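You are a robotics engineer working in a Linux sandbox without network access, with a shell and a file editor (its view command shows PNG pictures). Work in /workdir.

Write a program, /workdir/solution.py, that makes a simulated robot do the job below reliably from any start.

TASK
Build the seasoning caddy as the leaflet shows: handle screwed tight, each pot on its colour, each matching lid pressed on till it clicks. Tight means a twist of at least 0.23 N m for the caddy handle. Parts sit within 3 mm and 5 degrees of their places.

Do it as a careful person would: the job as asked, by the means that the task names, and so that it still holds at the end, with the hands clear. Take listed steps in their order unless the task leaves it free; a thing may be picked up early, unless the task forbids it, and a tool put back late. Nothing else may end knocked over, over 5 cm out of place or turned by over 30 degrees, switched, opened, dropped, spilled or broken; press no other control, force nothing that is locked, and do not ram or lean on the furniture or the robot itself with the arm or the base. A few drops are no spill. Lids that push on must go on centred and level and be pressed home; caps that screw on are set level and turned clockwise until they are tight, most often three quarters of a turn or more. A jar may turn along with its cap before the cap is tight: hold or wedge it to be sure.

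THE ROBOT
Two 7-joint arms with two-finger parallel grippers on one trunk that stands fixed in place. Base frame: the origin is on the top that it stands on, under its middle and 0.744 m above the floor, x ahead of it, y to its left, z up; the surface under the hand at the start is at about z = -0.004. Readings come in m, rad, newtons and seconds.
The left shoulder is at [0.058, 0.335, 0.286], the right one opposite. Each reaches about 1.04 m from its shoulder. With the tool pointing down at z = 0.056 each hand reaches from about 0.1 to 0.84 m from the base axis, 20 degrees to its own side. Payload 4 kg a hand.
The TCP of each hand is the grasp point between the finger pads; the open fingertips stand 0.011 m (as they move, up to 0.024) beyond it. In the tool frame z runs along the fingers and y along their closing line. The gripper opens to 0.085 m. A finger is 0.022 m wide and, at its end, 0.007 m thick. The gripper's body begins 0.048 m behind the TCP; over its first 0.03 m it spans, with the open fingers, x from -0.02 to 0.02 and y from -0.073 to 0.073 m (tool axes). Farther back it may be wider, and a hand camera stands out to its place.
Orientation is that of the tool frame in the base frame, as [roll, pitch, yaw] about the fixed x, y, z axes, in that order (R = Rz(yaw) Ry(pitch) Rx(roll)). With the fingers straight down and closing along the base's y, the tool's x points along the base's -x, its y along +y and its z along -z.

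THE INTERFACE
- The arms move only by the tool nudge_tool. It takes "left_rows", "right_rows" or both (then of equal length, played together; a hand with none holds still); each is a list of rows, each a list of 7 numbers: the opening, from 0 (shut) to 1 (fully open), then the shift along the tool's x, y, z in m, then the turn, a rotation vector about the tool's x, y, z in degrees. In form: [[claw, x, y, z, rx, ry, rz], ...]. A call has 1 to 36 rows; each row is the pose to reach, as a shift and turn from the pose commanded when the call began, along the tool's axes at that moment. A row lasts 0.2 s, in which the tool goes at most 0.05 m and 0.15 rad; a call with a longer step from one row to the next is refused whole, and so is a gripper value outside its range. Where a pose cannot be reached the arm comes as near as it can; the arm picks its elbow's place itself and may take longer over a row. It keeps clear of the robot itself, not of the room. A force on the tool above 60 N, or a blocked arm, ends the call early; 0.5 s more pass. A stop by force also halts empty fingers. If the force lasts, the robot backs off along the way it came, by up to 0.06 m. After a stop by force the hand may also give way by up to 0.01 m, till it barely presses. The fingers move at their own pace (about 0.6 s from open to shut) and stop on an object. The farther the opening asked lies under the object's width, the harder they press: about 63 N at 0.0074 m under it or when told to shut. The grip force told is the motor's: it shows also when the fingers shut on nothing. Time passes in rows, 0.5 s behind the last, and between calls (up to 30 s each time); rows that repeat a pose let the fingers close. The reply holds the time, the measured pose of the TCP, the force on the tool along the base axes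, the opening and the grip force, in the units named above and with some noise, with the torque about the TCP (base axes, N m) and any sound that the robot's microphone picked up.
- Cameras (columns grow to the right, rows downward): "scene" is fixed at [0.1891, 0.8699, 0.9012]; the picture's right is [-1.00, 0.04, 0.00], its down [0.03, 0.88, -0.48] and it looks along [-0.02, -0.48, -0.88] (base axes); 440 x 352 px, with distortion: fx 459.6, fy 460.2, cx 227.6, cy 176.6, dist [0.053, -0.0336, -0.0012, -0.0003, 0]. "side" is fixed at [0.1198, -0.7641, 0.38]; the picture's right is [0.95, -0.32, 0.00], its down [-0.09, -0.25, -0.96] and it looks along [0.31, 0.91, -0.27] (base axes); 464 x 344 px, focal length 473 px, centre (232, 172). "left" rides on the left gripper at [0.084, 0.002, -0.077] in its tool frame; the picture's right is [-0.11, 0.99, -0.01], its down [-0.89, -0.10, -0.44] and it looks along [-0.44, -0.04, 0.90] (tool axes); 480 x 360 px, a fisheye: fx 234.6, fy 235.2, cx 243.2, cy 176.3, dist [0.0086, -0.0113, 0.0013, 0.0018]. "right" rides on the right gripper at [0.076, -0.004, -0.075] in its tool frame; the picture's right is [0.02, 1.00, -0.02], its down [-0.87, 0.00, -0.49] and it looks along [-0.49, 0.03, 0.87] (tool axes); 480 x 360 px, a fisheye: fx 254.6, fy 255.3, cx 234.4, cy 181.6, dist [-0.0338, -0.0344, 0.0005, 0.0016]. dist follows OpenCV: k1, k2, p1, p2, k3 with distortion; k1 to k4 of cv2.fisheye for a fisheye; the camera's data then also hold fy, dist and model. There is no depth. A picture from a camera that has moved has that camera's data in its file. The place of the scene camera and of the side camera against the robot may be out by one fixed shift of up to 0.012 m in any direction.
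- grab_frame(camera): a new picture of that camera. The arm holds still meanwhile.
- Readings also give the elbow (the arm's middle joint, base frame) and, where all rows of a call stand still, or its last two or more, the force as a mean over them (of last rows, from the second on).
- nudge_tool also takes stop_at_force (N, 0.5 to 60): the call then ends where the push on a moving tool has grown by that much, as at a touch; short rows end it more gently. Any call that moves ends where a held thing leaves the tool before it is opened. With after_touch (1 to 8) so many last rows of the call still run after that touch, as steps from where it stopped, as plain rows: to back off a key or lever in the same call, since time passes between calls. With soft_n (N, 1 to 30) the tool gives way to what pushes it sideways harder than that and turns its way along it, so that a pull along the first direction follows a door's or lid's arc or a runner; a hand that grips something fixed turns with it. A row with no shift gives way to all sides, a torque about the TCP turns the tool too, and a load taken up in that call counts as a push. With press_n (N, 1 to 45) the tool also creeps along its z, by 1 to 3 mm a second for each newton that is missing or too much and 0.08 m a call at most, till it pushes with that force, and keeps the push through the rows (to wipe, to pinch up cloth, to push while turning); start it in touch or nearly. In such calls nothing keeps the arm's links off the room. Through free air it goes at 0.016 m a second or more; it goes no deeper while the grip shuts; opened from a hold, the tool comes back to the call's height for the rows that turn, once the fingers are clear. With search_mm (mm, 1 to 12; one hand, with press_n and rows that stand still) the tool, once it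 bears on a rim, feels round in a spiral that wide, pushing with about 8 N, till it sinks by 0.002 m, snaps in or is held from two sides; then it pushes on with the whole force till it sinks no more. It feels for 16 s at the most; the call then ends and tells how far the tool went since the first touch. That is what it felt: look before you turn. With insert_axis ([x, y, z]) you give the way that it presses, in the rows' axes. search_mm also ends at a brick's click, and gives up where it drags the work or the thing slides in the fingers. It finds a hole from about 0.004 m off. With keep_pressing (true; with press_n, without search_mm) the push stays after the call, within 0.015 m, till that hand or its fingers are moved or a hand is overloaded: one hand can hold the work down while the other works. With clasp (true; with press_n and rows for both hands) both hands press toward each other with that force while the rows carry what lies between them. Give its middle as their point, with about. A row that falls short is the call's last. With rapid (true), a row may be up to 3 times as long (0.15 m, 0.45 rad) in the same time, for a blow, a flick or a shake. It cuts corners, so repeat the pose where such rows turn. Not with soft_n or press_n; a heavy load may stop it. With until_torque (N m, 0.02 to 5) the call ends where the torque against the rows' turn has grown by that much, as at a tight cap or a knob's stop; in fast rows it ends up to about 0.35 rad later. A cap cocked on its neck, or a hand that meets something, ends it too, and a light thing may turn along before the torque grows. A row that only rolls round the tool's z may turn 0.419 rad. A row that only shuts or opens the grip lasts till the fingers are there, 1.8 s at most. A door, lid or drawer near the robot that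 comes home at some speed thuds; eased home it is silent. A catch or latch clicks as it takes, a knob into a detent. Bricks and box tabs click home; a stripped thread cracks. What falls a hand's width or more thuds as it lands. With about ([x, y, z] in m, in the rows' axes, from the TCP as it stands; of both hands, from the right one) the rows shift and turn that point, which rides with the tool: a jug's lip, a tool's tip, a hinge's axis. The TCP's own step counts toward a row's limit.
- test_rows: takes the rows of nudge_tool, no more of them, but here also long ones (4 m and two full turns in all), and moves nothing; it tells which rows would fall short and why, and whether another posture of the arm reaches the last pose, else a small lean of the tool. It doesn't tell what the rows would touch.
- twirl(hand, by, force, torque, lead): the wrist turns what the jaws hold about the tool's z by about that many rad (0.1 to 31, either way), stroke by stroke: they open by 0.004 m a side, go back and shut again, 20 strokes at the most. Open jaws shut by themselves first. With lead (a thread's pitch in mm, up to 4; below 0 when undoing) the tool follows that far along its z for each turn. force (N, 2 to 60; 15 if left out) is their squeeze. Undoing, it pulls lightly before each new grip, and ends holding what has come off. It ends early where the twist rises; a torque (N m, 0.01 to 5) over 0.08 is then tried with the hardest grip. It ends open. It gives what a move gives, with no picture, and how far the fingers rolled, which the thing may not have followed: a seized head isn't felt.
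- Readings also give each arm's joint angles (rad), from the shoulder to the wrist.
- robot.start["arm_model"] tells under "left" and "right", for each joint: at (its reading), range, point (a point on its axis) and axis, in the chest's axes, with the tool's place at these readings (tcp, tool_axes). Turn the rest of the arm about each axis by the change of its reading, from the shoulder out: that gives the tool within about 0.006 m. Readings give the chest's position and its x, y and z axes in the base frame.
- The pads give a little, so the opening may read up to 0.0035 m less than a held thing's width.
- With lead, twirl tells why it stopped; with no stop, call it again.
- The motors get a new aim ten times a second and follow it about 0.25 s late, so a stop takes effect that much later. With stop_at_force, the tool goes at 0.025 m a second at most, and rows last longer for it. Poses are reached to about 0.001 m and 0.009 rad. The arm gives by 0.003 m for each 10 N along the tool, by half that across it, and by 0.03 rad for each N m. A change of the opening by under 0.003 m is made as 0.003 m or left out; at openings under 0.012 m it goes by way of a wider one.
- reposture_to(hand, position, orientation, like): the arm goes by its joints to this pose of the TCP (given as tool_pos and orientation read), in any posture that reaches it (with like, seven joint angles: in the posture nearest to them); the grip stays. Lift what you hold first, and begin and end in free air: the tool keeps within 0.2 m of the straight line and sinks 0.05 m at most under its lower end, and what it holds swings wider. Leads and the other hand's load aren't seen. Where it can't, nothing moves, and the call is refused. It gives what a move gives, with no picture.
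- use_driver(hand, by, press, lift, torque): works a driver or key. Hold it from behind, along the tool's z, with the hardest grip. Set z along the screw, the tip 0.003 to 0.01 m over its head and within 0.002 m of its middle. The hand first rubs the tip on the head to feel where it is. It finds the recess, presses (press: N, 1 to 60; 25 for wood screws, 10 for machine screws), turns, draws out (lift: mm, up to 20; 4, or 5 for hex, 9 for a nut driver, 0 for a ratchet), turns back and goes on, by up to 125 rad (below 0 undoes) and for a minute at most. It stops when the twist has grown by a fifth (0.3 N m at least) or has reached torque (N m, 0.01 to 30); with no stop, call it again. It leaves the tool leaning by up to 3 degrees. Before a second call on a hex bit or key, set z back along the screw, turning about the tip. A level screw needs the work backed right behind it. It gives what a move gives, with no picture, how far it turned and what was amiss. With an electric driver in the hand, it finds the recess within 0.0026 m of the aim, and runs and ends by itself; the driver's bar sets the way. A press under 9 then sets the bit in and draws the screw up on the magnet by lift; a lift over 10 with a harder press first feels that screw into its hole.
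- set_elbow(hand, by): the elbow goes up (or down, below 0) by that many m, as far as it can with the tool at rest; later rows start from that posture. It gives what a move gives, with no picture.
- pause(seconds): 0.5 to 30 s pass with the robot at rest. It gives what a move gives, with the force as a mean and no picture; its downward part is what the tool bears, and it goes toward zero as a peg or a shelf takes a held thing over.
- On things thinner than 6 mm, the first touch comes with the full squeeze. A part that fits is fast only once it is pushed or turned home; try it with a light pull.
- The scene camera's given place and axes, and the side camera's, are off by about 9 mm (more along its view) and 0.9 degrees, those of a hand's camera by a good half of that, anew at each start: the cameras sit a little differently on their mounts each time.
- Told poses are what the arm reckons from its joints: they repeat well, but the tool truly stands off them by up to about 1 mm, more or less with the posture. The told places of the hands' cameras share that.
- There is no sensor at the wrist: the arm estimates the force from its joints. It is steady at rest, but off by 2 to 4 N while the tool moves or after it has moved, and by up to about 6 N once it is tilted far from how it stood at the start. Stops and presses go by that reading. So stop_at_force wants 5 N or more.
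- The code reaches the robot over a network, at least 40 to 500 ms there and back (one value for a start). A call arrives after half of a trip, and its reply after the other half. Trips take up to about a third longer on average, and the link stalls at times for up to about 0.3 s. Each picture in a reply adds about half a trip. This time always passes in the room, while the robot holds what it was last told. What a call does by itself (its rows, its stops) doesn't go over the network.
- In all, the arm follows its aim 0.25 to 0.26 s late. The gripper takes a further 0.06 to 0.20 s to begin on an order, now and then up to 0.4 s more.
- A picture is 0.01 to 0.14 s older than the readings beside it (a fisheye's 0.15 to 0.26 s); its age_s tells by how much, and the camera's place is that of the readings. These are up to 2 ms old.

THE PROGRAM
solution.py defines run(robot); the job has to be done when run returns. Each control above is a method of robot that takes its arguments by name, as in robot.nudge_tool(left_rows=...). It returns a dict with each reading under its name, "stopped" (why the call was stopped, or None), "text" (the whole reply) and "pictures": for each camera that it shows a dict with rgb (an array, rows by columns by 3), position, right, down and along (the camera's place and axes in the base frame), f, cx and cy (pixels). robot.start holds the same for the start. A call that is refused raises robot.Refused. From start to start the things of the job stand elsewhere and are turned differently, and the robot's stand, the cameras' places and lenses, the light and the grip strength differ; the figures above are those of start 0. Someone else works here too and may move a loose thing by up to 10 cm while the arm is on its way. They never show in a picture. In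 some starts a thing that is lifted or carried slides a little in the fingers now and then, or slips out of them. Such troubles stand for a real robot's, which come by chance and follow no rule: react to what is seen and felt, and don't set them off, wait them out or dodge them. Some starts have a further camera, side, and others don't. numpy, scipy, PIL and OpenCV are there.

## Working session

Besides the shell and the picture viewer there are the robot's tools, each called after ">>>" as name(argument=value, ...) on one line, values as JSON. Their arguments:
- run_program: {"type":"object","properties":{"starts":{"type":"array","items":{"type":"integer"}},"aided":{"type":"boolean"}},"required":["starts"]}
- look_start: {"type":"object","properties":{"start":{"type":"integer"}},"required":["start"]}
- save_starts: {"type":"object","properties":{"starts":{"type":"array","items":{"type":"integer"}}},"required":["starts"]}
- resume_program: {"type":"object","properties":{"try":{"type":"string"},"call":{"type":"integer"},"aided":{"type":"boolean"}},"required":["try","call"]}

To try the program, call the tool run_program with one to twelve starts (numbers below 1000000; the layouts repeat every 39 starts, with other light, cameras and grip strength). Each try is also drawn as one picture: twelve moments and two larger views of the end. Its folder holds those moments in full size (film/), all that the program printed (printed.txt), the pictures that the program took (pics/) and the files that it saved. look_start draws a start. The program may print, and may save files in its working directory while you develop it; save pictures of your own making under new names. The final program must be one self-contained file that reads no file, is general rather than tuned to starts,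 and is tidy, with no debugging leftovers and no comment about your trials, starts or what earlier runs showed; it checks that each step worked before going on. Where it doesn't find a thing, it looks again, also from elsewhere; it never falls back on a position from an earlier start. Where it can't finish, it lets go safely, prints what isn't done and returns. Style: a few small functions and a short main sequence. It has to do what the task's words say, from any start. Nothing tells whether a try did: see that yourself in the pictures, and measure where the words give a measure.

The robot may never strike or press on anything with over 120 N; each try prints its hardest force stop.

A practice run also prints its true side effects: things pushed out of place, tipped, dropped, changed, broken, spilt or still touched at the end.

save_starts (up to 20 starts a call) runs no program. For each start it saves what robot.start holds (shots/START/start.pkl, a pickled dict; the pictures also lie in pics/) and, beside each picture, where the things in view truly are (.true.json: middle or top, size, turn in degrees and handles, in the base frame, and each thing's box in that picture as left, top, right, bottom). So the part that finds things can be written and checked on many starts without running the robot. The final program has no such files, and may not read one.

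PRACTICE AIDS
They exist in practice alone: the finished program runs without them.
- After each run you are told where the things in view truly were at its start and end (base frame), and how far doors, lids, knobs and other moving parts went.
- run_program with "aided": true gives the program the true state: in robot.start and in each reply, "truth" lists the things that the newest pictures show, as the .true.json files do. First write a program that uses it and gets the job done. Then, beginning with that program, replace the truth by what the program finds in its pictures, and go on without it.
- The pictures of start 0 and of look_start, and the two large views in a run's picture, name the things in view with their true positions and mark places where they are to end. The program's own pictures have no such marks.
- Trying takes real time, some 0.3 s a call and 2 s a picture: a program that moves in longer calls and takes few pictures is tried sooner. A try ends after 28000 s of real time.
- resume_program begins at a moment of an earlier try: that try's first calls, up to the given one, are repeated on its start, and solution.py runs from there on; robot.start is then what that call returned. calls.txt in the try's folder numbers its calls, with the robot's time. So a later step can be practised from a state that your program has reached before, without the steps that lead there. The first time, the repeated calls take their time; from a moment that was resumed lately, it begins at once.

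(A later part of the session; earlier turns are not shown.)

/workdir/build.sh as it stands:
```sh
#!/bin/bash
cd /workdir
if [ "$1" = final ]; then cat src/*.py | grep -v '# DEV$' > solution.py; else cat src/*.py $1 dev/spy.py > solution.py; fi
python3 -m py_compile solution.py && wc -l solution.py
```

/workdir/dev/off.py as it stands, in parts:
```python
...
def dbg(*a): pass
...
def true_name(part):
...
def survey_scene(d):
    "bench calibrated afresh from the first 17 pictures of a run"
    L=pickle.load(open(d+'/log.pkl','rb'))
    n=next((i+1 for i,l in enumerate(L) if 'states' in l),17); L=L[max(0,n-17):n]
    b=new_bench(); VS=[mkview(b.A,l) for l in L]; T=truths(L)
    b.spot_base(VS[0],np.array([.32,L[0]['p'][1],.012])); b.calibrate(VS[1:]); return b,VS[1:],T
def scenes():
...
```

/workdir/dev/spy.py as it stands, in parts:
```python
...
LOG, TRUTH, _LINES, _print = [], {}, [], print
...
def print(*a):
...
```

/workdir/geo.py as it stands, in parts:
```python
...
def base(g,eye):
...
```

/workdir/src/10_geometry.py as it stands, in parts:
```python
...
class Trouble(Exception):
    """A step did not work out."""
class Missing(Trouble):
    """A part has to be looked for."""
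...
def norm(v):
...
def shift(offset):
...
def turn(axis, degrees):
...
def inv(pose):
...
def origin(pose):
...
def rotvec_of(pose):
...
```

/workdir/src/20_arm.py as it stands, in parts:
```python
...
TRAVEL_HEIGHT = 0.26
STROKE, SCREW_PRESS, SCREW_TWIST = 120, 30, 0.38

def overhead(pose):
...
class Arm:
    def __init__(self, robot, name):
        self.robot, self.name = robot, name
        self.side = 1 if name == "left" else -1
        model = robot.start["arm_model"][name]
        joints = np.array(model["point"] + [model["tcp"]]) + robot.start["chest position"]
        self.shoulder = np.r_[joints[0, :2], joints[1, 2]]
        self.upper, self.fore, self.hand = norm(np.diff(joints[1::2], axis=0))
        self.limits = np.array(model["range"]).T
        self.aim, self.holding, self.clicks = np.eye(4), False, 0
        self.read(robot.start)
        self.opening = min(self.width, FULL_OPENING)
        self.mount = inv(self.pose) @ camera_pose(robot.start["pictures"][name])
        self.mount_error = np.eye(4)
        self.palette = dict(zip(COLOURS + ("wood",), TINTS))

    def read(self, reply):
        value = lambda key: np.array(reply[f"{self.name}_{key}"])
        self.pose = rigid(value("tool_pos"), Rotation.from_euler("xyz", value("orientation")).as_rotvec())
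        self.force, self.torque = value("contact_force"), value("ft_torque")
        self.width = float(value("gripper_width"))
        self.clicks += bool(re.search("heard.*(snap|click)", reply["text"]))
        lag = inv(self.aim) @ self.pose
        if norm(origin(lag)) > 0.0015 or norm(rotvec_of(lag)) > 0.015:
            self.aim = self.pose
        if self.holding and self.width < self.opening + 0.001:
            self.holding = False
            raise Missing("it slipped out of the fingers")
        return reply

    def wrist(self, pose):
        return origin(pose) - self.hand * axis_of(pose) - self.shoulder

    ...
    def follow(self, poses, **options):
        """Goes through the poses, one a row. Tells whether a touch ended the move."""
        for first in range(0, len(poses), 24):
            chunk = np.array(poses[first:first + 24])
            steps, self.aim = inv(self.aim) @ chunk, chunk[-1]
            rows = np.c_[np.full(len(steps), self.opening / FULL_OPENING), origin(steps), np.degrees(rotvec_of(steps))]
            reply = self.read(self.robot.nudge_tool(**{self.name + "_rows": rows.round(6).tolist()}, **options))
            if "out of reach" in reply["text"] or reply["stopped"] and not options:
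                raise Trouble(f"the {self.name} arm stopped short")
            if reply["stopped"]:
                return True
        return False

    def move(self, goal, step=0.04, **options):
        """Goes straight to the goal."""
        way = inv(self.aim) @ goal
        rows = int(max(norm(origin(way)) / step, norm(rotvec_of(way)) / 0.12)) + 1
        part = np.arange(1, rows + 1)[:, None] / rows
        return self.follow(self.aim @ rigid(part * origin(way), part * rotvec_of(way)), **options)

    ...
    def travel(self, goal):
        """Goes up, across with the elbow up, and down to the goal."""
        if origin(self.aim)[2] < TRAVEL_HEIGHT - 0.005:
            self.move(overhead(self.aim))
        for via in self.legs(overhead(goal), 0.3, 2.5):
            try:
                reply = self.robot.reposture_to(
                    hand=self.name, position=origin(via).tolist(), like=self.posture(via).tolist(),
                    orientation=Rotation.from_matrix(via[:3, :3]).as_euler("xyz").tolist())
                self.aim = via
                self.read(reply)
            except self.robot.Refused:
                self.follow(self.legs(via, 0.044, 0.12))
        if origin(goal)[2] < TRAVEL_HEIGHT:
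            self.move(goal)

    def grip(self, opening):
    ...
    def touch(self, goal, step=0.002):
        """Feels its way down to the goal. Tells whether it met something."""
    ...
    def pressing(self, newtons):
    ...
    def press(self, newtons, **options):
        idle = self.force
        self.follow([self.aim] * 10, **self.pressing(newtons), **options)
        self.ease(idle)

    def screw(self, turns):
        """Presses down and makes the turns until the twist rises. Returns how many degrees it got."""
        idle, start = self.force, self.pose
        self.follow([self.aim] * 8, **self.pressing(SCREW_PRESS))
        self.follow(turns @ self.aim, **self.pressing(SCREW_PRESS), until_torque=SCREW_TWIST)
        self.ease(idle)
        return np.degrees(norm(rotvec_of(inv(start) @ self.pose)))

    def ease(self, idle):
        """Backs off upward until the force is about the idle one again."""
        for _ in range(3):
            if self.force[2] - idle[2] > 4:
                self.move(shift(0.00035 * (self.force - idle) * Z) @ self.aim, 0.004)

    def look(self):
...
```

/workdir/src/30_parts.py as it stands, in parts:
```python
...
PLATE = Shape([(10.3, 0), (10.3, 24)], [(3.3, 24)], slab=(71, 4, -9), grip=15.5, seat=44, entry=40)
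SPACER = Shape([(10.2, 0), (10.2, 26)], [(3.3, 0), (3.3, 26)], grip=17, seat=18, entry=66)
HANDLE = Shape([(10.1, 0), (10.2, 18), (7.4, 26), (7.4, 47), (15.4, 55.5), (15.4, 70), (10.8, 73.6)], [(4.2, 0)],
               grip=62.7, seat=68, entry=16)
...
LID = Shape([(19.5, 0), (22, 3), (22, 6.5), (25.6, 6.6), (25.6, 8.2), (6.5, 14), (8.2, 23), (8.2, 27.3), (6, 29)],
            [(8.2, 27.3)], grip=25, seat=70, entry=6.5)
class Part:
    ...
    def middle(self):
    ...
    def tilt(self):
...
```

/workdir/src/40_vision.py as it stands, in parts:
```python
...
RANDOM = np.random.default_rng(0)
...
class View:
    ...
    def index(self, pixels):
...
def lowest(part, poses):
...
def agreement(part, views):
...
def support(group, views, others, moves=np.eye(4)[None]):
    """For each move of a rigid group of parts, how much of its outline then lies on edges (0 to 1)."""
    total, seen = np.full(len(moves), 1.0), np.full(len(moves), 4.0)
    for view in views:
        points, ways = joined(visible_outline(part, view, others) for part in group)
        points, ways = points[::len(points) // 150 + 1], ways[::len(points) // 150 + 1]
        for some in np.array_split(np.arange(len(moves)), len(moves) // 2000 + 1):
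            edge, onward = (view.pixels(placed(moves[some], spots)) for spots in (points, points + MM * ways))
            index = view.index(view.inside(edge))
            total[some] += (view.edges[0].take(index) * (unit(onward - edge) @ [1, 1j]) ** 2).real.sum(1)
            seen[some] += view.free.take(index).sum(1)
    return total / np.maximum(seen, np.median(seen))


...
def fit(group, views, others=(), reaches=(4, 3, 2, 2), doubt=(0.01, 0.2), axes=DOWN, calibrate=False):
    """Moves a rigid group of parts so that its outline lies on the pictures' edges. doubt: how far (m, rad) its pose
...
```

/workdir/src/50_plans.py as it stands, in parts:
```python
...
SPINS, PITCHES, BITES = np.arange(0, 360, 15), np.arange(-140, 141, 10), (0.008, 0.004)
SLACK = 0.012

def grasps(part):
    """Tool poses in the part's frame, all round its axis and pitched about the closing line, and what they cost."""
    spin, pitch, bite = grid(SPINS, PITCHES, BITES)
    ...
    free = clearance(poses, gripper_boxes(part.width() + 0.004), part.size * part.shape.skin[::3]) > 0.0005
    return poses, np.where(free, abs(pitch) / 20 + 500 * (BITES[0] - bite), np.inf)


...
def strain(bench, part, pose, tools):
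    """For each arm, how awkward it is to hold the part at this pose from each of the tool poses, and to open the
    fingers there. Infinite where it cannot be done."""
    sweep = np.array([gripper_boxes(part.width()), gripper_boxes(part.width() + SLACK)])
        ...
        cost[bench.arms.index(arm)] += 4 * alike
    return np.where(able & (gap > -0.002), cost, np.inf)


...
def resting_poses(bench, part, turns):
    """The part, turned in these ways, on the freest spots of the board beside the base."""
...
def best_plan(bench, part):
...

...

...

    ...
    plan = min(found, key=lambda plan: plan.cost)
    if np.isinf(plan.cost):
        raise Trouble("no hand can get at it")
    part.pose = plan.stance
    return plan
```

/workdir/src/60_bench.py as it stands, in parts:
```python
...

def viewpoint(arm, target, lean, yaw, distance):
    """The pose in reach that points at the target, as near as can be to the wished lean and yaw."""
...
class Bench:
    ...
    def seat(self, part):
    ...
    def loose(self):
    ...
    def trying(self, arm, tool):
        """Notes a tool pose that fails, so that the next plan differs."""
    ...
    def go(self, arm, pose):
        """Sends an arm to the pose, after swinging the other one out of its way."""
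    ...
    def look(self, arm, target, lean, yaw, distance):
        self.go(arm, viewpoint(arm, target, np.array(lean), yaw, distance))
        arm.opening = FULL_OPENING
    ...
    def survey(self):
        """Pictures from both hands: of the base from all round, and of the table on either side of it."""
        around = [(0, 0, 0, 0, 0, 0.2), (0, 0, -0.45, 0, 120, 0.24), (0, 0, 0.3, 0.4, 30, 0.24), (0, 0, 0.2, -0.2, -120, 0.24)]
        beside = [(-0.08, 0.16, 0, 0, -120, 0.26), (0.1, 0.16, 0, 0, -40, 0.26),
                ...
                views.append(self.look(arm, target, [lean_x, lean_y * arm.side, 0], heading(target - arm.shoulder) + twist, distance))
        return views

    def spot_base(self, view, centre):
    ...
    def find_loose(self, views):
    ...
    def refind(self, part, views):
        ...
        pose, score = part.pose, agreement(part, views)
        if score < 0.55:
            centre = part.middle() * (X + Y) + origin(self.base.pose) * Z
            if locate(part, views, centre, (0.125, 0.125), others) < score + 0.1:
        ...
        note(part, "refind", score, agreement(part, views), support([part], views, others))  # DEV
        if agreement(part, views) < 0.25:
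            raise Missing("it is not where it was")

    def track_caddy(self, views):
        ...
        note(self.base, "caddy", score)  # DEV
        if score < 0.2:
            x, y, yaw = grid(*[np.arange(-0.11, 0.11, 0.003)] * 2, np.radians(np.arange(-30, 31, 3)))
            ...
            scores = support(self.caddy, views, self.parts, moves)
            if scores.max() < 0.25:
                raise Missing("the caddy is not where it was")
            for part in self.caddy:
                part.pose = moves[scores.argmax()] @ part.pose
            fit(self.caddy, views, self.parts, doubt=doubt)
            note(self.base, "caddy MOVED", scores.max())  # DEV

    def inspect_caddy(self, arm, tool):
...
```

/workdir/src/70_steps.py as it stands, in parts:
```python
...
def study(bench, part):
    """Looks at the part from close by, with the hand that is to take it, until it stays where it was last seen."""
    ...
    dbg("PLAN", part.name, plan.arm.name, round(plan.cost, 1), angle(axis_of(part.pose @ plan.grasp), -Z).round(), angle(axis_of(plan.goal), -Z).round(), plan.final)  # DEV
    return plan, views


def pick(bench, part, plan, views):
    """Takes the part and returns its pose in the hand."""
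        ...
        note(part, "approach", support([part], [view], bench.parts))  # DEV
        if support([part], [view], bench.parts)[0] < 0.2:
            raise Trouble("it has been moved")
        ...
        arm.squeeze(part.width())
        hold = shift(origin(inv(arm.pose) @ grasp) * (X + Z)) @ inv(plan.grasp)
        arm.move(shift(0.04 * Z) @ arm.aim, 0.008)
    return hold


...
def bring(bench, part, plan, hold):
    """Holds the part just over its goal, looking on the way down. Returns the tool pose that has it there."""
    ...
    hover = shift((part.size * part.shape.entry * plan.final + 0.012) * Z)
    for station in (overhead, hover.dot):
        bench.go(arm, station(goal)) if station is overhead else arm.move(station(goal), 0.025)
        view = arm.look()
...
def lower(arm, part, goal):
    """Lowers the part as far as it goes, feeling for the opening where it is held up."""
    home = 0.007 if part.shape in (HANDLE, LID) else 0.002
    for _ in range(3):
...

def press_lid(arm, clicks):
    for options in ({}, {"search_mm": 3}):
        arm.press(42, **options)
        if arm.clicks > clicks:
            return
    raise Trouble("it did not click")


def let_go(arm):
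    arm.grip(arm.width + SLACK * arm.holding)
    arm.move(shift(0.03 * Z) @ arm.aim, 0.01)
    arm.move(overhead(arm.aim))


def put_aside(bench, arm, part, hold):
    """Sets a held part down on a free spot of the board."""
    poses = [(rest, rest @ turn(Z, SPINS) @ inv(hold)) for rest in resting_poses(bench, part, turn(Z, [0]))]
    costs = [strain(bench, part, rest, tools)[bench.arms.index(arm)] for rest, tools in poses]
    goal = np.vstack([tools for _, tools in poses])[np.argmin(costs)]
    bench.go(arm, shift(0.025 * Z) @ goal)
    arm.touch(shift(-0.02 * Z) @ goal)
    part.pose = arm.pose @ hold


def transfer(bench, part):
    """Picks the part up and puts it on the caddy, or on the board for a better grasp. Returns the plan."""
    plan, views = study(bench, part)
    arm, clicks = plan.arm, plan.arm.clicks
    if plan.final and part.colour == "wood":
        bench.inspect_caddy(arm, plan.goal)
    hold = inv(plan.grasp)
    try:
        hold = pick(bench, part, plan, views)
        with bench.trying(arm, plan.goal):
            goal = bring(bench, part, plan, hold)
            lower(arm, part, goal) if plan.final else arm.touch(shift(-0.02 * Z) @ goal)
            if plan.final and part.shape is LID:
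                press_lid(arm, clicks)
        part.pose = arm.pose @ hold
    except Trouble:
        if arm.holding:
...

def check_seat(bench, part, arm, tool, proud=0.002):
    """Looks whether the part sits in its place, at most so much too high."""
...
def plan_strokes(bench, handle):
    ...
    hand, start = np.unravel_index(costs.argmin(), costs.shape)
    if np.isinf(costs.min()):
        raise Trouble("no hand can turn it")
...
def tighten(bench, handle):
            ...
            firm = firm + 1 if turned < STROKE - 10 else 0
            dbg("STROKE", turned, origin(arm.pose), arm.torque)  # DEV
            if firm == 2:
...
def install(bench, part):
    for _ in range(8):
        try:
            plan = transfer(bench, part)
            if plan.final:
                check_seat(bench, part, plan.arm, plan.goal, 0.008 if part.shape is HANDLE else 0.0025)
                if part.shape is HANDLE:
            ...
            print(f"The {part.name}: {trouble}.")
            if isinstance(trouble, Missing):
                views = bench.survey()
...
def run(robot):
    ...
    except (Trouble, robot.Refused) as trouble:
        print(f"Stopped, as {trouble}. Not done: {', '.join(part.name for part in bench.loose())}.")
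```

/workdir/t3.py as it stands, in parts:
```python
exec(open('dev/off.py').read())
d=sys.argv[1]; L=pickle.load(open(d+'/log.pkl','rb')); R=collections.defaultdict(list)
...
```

```bash
cd /workdir && python3 - <<'E'
def sub(f,*pairs):
    s=open(f).read()
    for a,b in zip(pairs[::2],pairs[1::2]):
        assert s.count(a)==1,(f,a,s.count(a)); s=s.replace(a,b)
    open(f,'w').write(s)
def cut(f,a,b,new):
    s=open(f).read(); i=s.index(a); j=s.index(b,i) if b else len(s); open(f,'w').write(s[:i]+new+s[j:])
open('dev/ed.py','w').write('''def sub(f,*pairs):
    s=open(f).read()
    for a,b in zip(pairs[::2],pairs[1::2]):
        assert s.count(a)==1,(f,a,s.count(a)); s=s.replace(a,b)
    open(f,'w').write(s)
def cut(f,a,b,new):
    s=open(f).read(); i=s.index(a); j=s.index(b,i) if b else len(s); open(f,'w').write(s[:i]+new+s[j:])
GEO,ARM,PARTS,VIS,PLANS,BENCH,STEPS=["src/"+n+".py" for n in "10_geometry 20_arm 30_parts 40_vision 50_plans 60_bench 70_steps".split()]
''')
exec(open('dev/ed.py').read())
s=open(VIS).read(); open(VIS,'w').write('\n'.join(l for l in s.split('\n') if 'GAMMA' not in l))
cut(ARM,'        lag = inv(self.aim)','    def wrist','''        if reply.get("stopped") or "out of reach" in reply["text"]:
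            self.aim = self.pose
        if self.holding and (self.width < self.opening + 0.001 or "left the tool" in reply["text"]):
            self.holding = False
            raise Trouble("it slipped out of the fingers")
        return reply

''')
sub(ARM,'''        self.aim, self.holding, self.clicks = np.eye(4), False, 0
        self.read(robot.start)
        self.opening = min''','''        self.holding, self.clicks = False, 0
        self.read(robot.start)
        self.aim, self.opening = self.pose, min''',
'range(0, len(poses), 24)','range(0, len(poses), 33)','first + 24','first + 33',
'norm(rotvec_of(way)) / 0.12','norm(rotvec_of(way)) / 0.09','0.044, 0.12','0.044, 0.09',
'= 120, 30, 0.38','= 165, 30, 0.36',
'''                self.move(shift(0.00035 * (self.force - idle) * Z) @ self.aim, 0.004)
''','''                self.move(shift(0.0004 * (self.force - idle) * Z) @ self.aim, 0.005)
        self.aim = shift(origin(self.pose - self.aim) * Z) @ self.aim
''',
'''        self.follow([self.aim] * 10, **self.pressing(newtons), **options)
        self.ease(idle)
''','''        self.follow([self.aim] * 10, **self.pressing(newtons), **options)
        self.ease(idle)
        self.aim = self.pose
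''','[self.aim] * 8','[self.aim] * 6')
sub(PLANS,'SLACK = 0.012','SLACK, IMPOSSIBLE = 0.012, 100',
'abs(pitch) / 20 + 500 * (BITES[0] - bite), np.inf)','abs(pitch) / 20 + 500 * (BITES[0] - bite), IMPOSSIBLE)',
'np.where(able & (gap > -0.002), cost, np.inf)','np.where(able, cost + IMPOSSIBLE * (gap < -0.002), 10 * IMPOSSIBLE)',
'''    fingers there. Infinite where it cannot be done."""''','''    fingers there."""''',
'''    if np.isinf(plan.cost):
        raise Trouble("no hand can get at it")
''','')
cut(BENCH,'        around = [','        return views\n','''        views, spin = [], RANDOM.uniform(-20, 20)
        for arm in self.arms:
            shots = [((0, 0), (0, 0), 0, 0.2), ((0, 0), (-0.45, 0), 120, 0.24),
                     ((0, 0), (0.2, -0.2), 240, 0.24), ((0, 0), (0.3, 0.4), 300, 0.24)]
            for spot, yaws in (((-0.11, 0.14), (270, 180)), ((0.11, 0.14), (90, 0)),
                               ((0.11, 0.32), (180, 90)), ((-0.11, 0.32), (270, 0))):
                shots += [(spot, (0, 0), yaw, 0.26) for yaw in yaws]
            for spot, lean, yaw, distance in shots:
                spot, lean = np.array([spot, lean]) @ [X, arm.side * Y]
                with contextlib.suppress(Trouble):
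                    views.append(self.look(arm, origin(self.base.pose) + spot, lean, arm.side * yaw + spin, distance))
''')
sub(BENCH,'viewpoint(arm, target, np.array(lean), yaw','viewpoint(arm, target, lean, yaw',
'''        if agreement(part, views) < 0.25:
            raise Missing''','''        if agreement(part, views) < 0.25 or support([part], views, others)[0] < 0.45:
            raise Missing''',
'        if score < 0.55:\n','        if score < 0.3 or support([part], views, others)[0] < 0.65:\n',
'if score < 0.2:','if score < 0.45:',
'''            if scores.max() < 0.25:
                raise Missing("the caddy is not where it was")
            for part in self.caddy:
                part.pose = moves[scores.argmax()] @ part.pose
            fit(self.caddy, views, self.parts, doubt=doubt)
''','''            if scores.max() > score + 0.1:
                for part in self.caddy:
                    part.pose = moves[scores.argmax()] @ part.pose
                fit(self.caddy, views, self.parts, doubt=doubt)
            if support(self.caddy, views, self.parts)[0] < 0.3:
                raise Missing("the caddy is not where it was")
''')
sub(VIS,'np.full(len(moves), 1.0), np.full(len(moves), 4.0)','np.full(len(moves), 2.0), np.full(len(moves), 4.0)')
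sub(STEPS,'''    return plan, views
''','''    if plan.cost > IMPOSSIBLE:
        raise Missing("no hand can get at it")
    return plan, views
''',
'[view], bench.parts)[0] < 0.2:','[view], bench.parts)[0] < 0.35:',
'if np.isinf(costs.min()):','if costs.min() > 3 * IMPOSSIBLE:',
'''            dbg("STROKE", turned, origin(arm.pose), arm.torque)  # DEV''','''            arm.look(); dbg("STROKE", round(turned), origin(arm.pose - start) * 1e3, [(TRUTH[n]["centre"], TRUTH[n]["yaw"]) for n in ("caddy base", "four hole plate", "caddy handle") if n in TRUTH])  # DEV''',
'0.008 if part.shape is HANDLE else 0.0025','{HANDLE: 0.009, LID: 0.004}.get(part.shape, 0.0025)',
'home = 0.007 if part.shape in (HANDLE, LID) else 0.002','home = {HANDLE: 0.009, LID: 0.007}.get(part.shape, 0.0022)')
cut(STEPS,'def press_lid','def check_seat','''def press_lid(arm, clicks):
    """Presses ever harder until the lid has clicked."""
    for newtons, options in ((20, {}), (42, {}), (42, {"search_mm": 3}), (45, {})):
        arm.press(newtons, **options)
        if arm.clicks > clicks:
            break


def let_go(arm):
    if arm.width > arm.opening + 0.001:
        arm.grip(arm.width + SLACK)
    arm.move(shift(0.03 * Z) @ arm.aim, 0.01)
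    arm.move(overhead(arm.aim))


def put_aside(bench, arm, part, hold):
    """Sets a held part down on a free spot of the board."""
    poses = [(rest, rest @ turn(Z, SPINS) @ inv(hold)) for rest in resting_poses(bench, part, turn(Z, [0]))]
    costs = [strain(bench, part, rest, tools)[bench.arms.index(arm)] for rest, tools in poses]
    goal = np.vstack([tools for _, tools in poses])[np.argmin(costs)]
    bench.go(arm, shift(0.08 * Z) @ goal)
    arm.touch(shift(-0.02 * Z) @ goal, 0.003)


def transfer(bench, part):
    """Picks the part up and puts it on the caddy, or on the board for a better grasp. Returns the plan."""
    plan, views = study(bench, part)
    arm, clicks, hold = plan.arm, plan.arm.clicks, None
    if plan.final and part.shape in (PLATE, HANDLE):
        bench.inspect_caddy(arm, plan.goal)
    try:
        hold = pick(bench, part, plan, views)
        with bench.trying(arm, plan.goal):
            goal = bring(bench, part, plan, hold)
            lower(arm, part, goal) if plan.final else arm.touch(shift(-0.02 * Z) @ goal)
            if plan.final and part.shape is LID:
                press_lid(arm, clicks)
    except Trouble:
        if arm.holding:
            put_aside(bench, arm, part, hold)
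        raise
    finally:
        if hold is not None:
            part.pose = shift((origin(bench.base.pose)[2] - lowest(part, arm.pose @ hold)) * Z) @ arm.pose @ hold
        let_go(arm)
    if plan.final and part.shape is LID and arm.clicks == clicks:
        part.pose = bench.seat(part)
        raise Trouble("it did not click")
    return plan


''')
sub(STEPS,'''        hold = shift(origin(inv(arm.pose) @ grasp) * (X + Z)) @ inv(plan.grasp)
        arm.move(shift(0.04 * Z) @ arm.aim, 0.008)
    return hold
''','''    return shift(origin(inv(arm.pose) @ grasp) * (X + Z)) @ inv(plan.grasp)
''','''    for station in (overhead, hover.dot):
''','''    arm.move(shift(0.04 * Z) @ arm.aim, 0.008)
    for station in (overhead, hover.dot):
''','''for part in bench.loose())}.")
''','''for part in bench.loose())}.")
    for arm in bench.arms:
        with contextlib.suppress(Trouble, robot.Refused):
            let_go(arm)
''','''    for _ in range(8):
        try:''','''    for attempt in range(8):
        try:''','if isinstance(trouble, Missing):','if isinstance(trouble, Missing) or attempt % 3 == 2:')
sub('dev/off.py','L=L[max(0,n-17):n]','L=L[max(0,n-(17 if int(d[5:8])<16 else 25)):n]')
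E
cat > t2.py <<'E'
exec(open('dev/off.py').read())
S=[d for d in scenes() if len(sys.argv)<3 or re.search(sys.argv[2],d)]
for d in S[int(sys.argv[1])::2]:
    b,VS,T=survey_scene(d); o=[]; t0=time.time()
    if not T: continue
    def note(p,what,sc):
        t=T[true_name(p)]; e=(p.middle()-t['centre'])*1e3
        o.append(f'{sc:.2f}'[1:] if norm(e)<5 and min(abs(p.tilt()-t['tilt']),abs(180-p.tilt()-t['tilt']) if p.shape is SPACER else 99)<8 else f'BAD({p.name} {sc:.2f} {e.round()} {p.tilt():.0f}/{t["tilt"]})')
    b.find_loose(VS); print(d[5:],*o,round(time.time()-t0))
E
python3 t2.py 0 > o0.txt 2>&1 & python3 t2.py 1 > o1.txt 2>&1; wait; cat o0.txt o1.txt; ./build.sh
```

```text
013_start0 .88 .62 .77 .72 .75 .93 .54 .62 .71 .71 .63 13
013_start16 .91 .60 .79 .69 .72 .86 .45 .43 BAD(yellow pot 0.47 [-0.  7.  3.] 12/0) .45 .74 12
013_start21 .88 .68 .73 .78 .77 .94 .47 .64 .61 .53 .63 12
013_start26 .96 .64 .77 .68 .47 .48 .50 .43 .73 .65 .67 12
013_start31 .90 .66 .72 .77 .64 .81 .57 .51 .55 .67 .55 11
013_start37 .88 .78 .85 .71 .67 .88 .52 .60 .77 .53 .64 14
015_start8 .88 .50 .79 .54 .67 .81 .51 BAD(red pot 0.48 [-3. -1.  5.] 9/0) .49 .43 .42 12
013_start14 .87 .55 .86 .71 .82 .89 .47 .60 .52 .67 .62 13
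013_start2 .87 .54 .80 .79 .54 .80 .49 .53 .68 .52 .58 13
013_start24 .92 .68 .82 .75 .80 .77 .48 .55 .61 .68 .53 12
013_start29 .87 .63 .78 .60 .74 .95 .45 .62 .74 .66 .60 12
013_start33 .86 .50 .74 .87 .75 .61 .56 .55 .51 .62 .61 14
015_start17 .87 .58 .81 .67 BAD(yellow lid 0.41 [100. 145.   5.] 108/0) .83 .47 .52 .40 .65 .64 12
1248 solution.py
```

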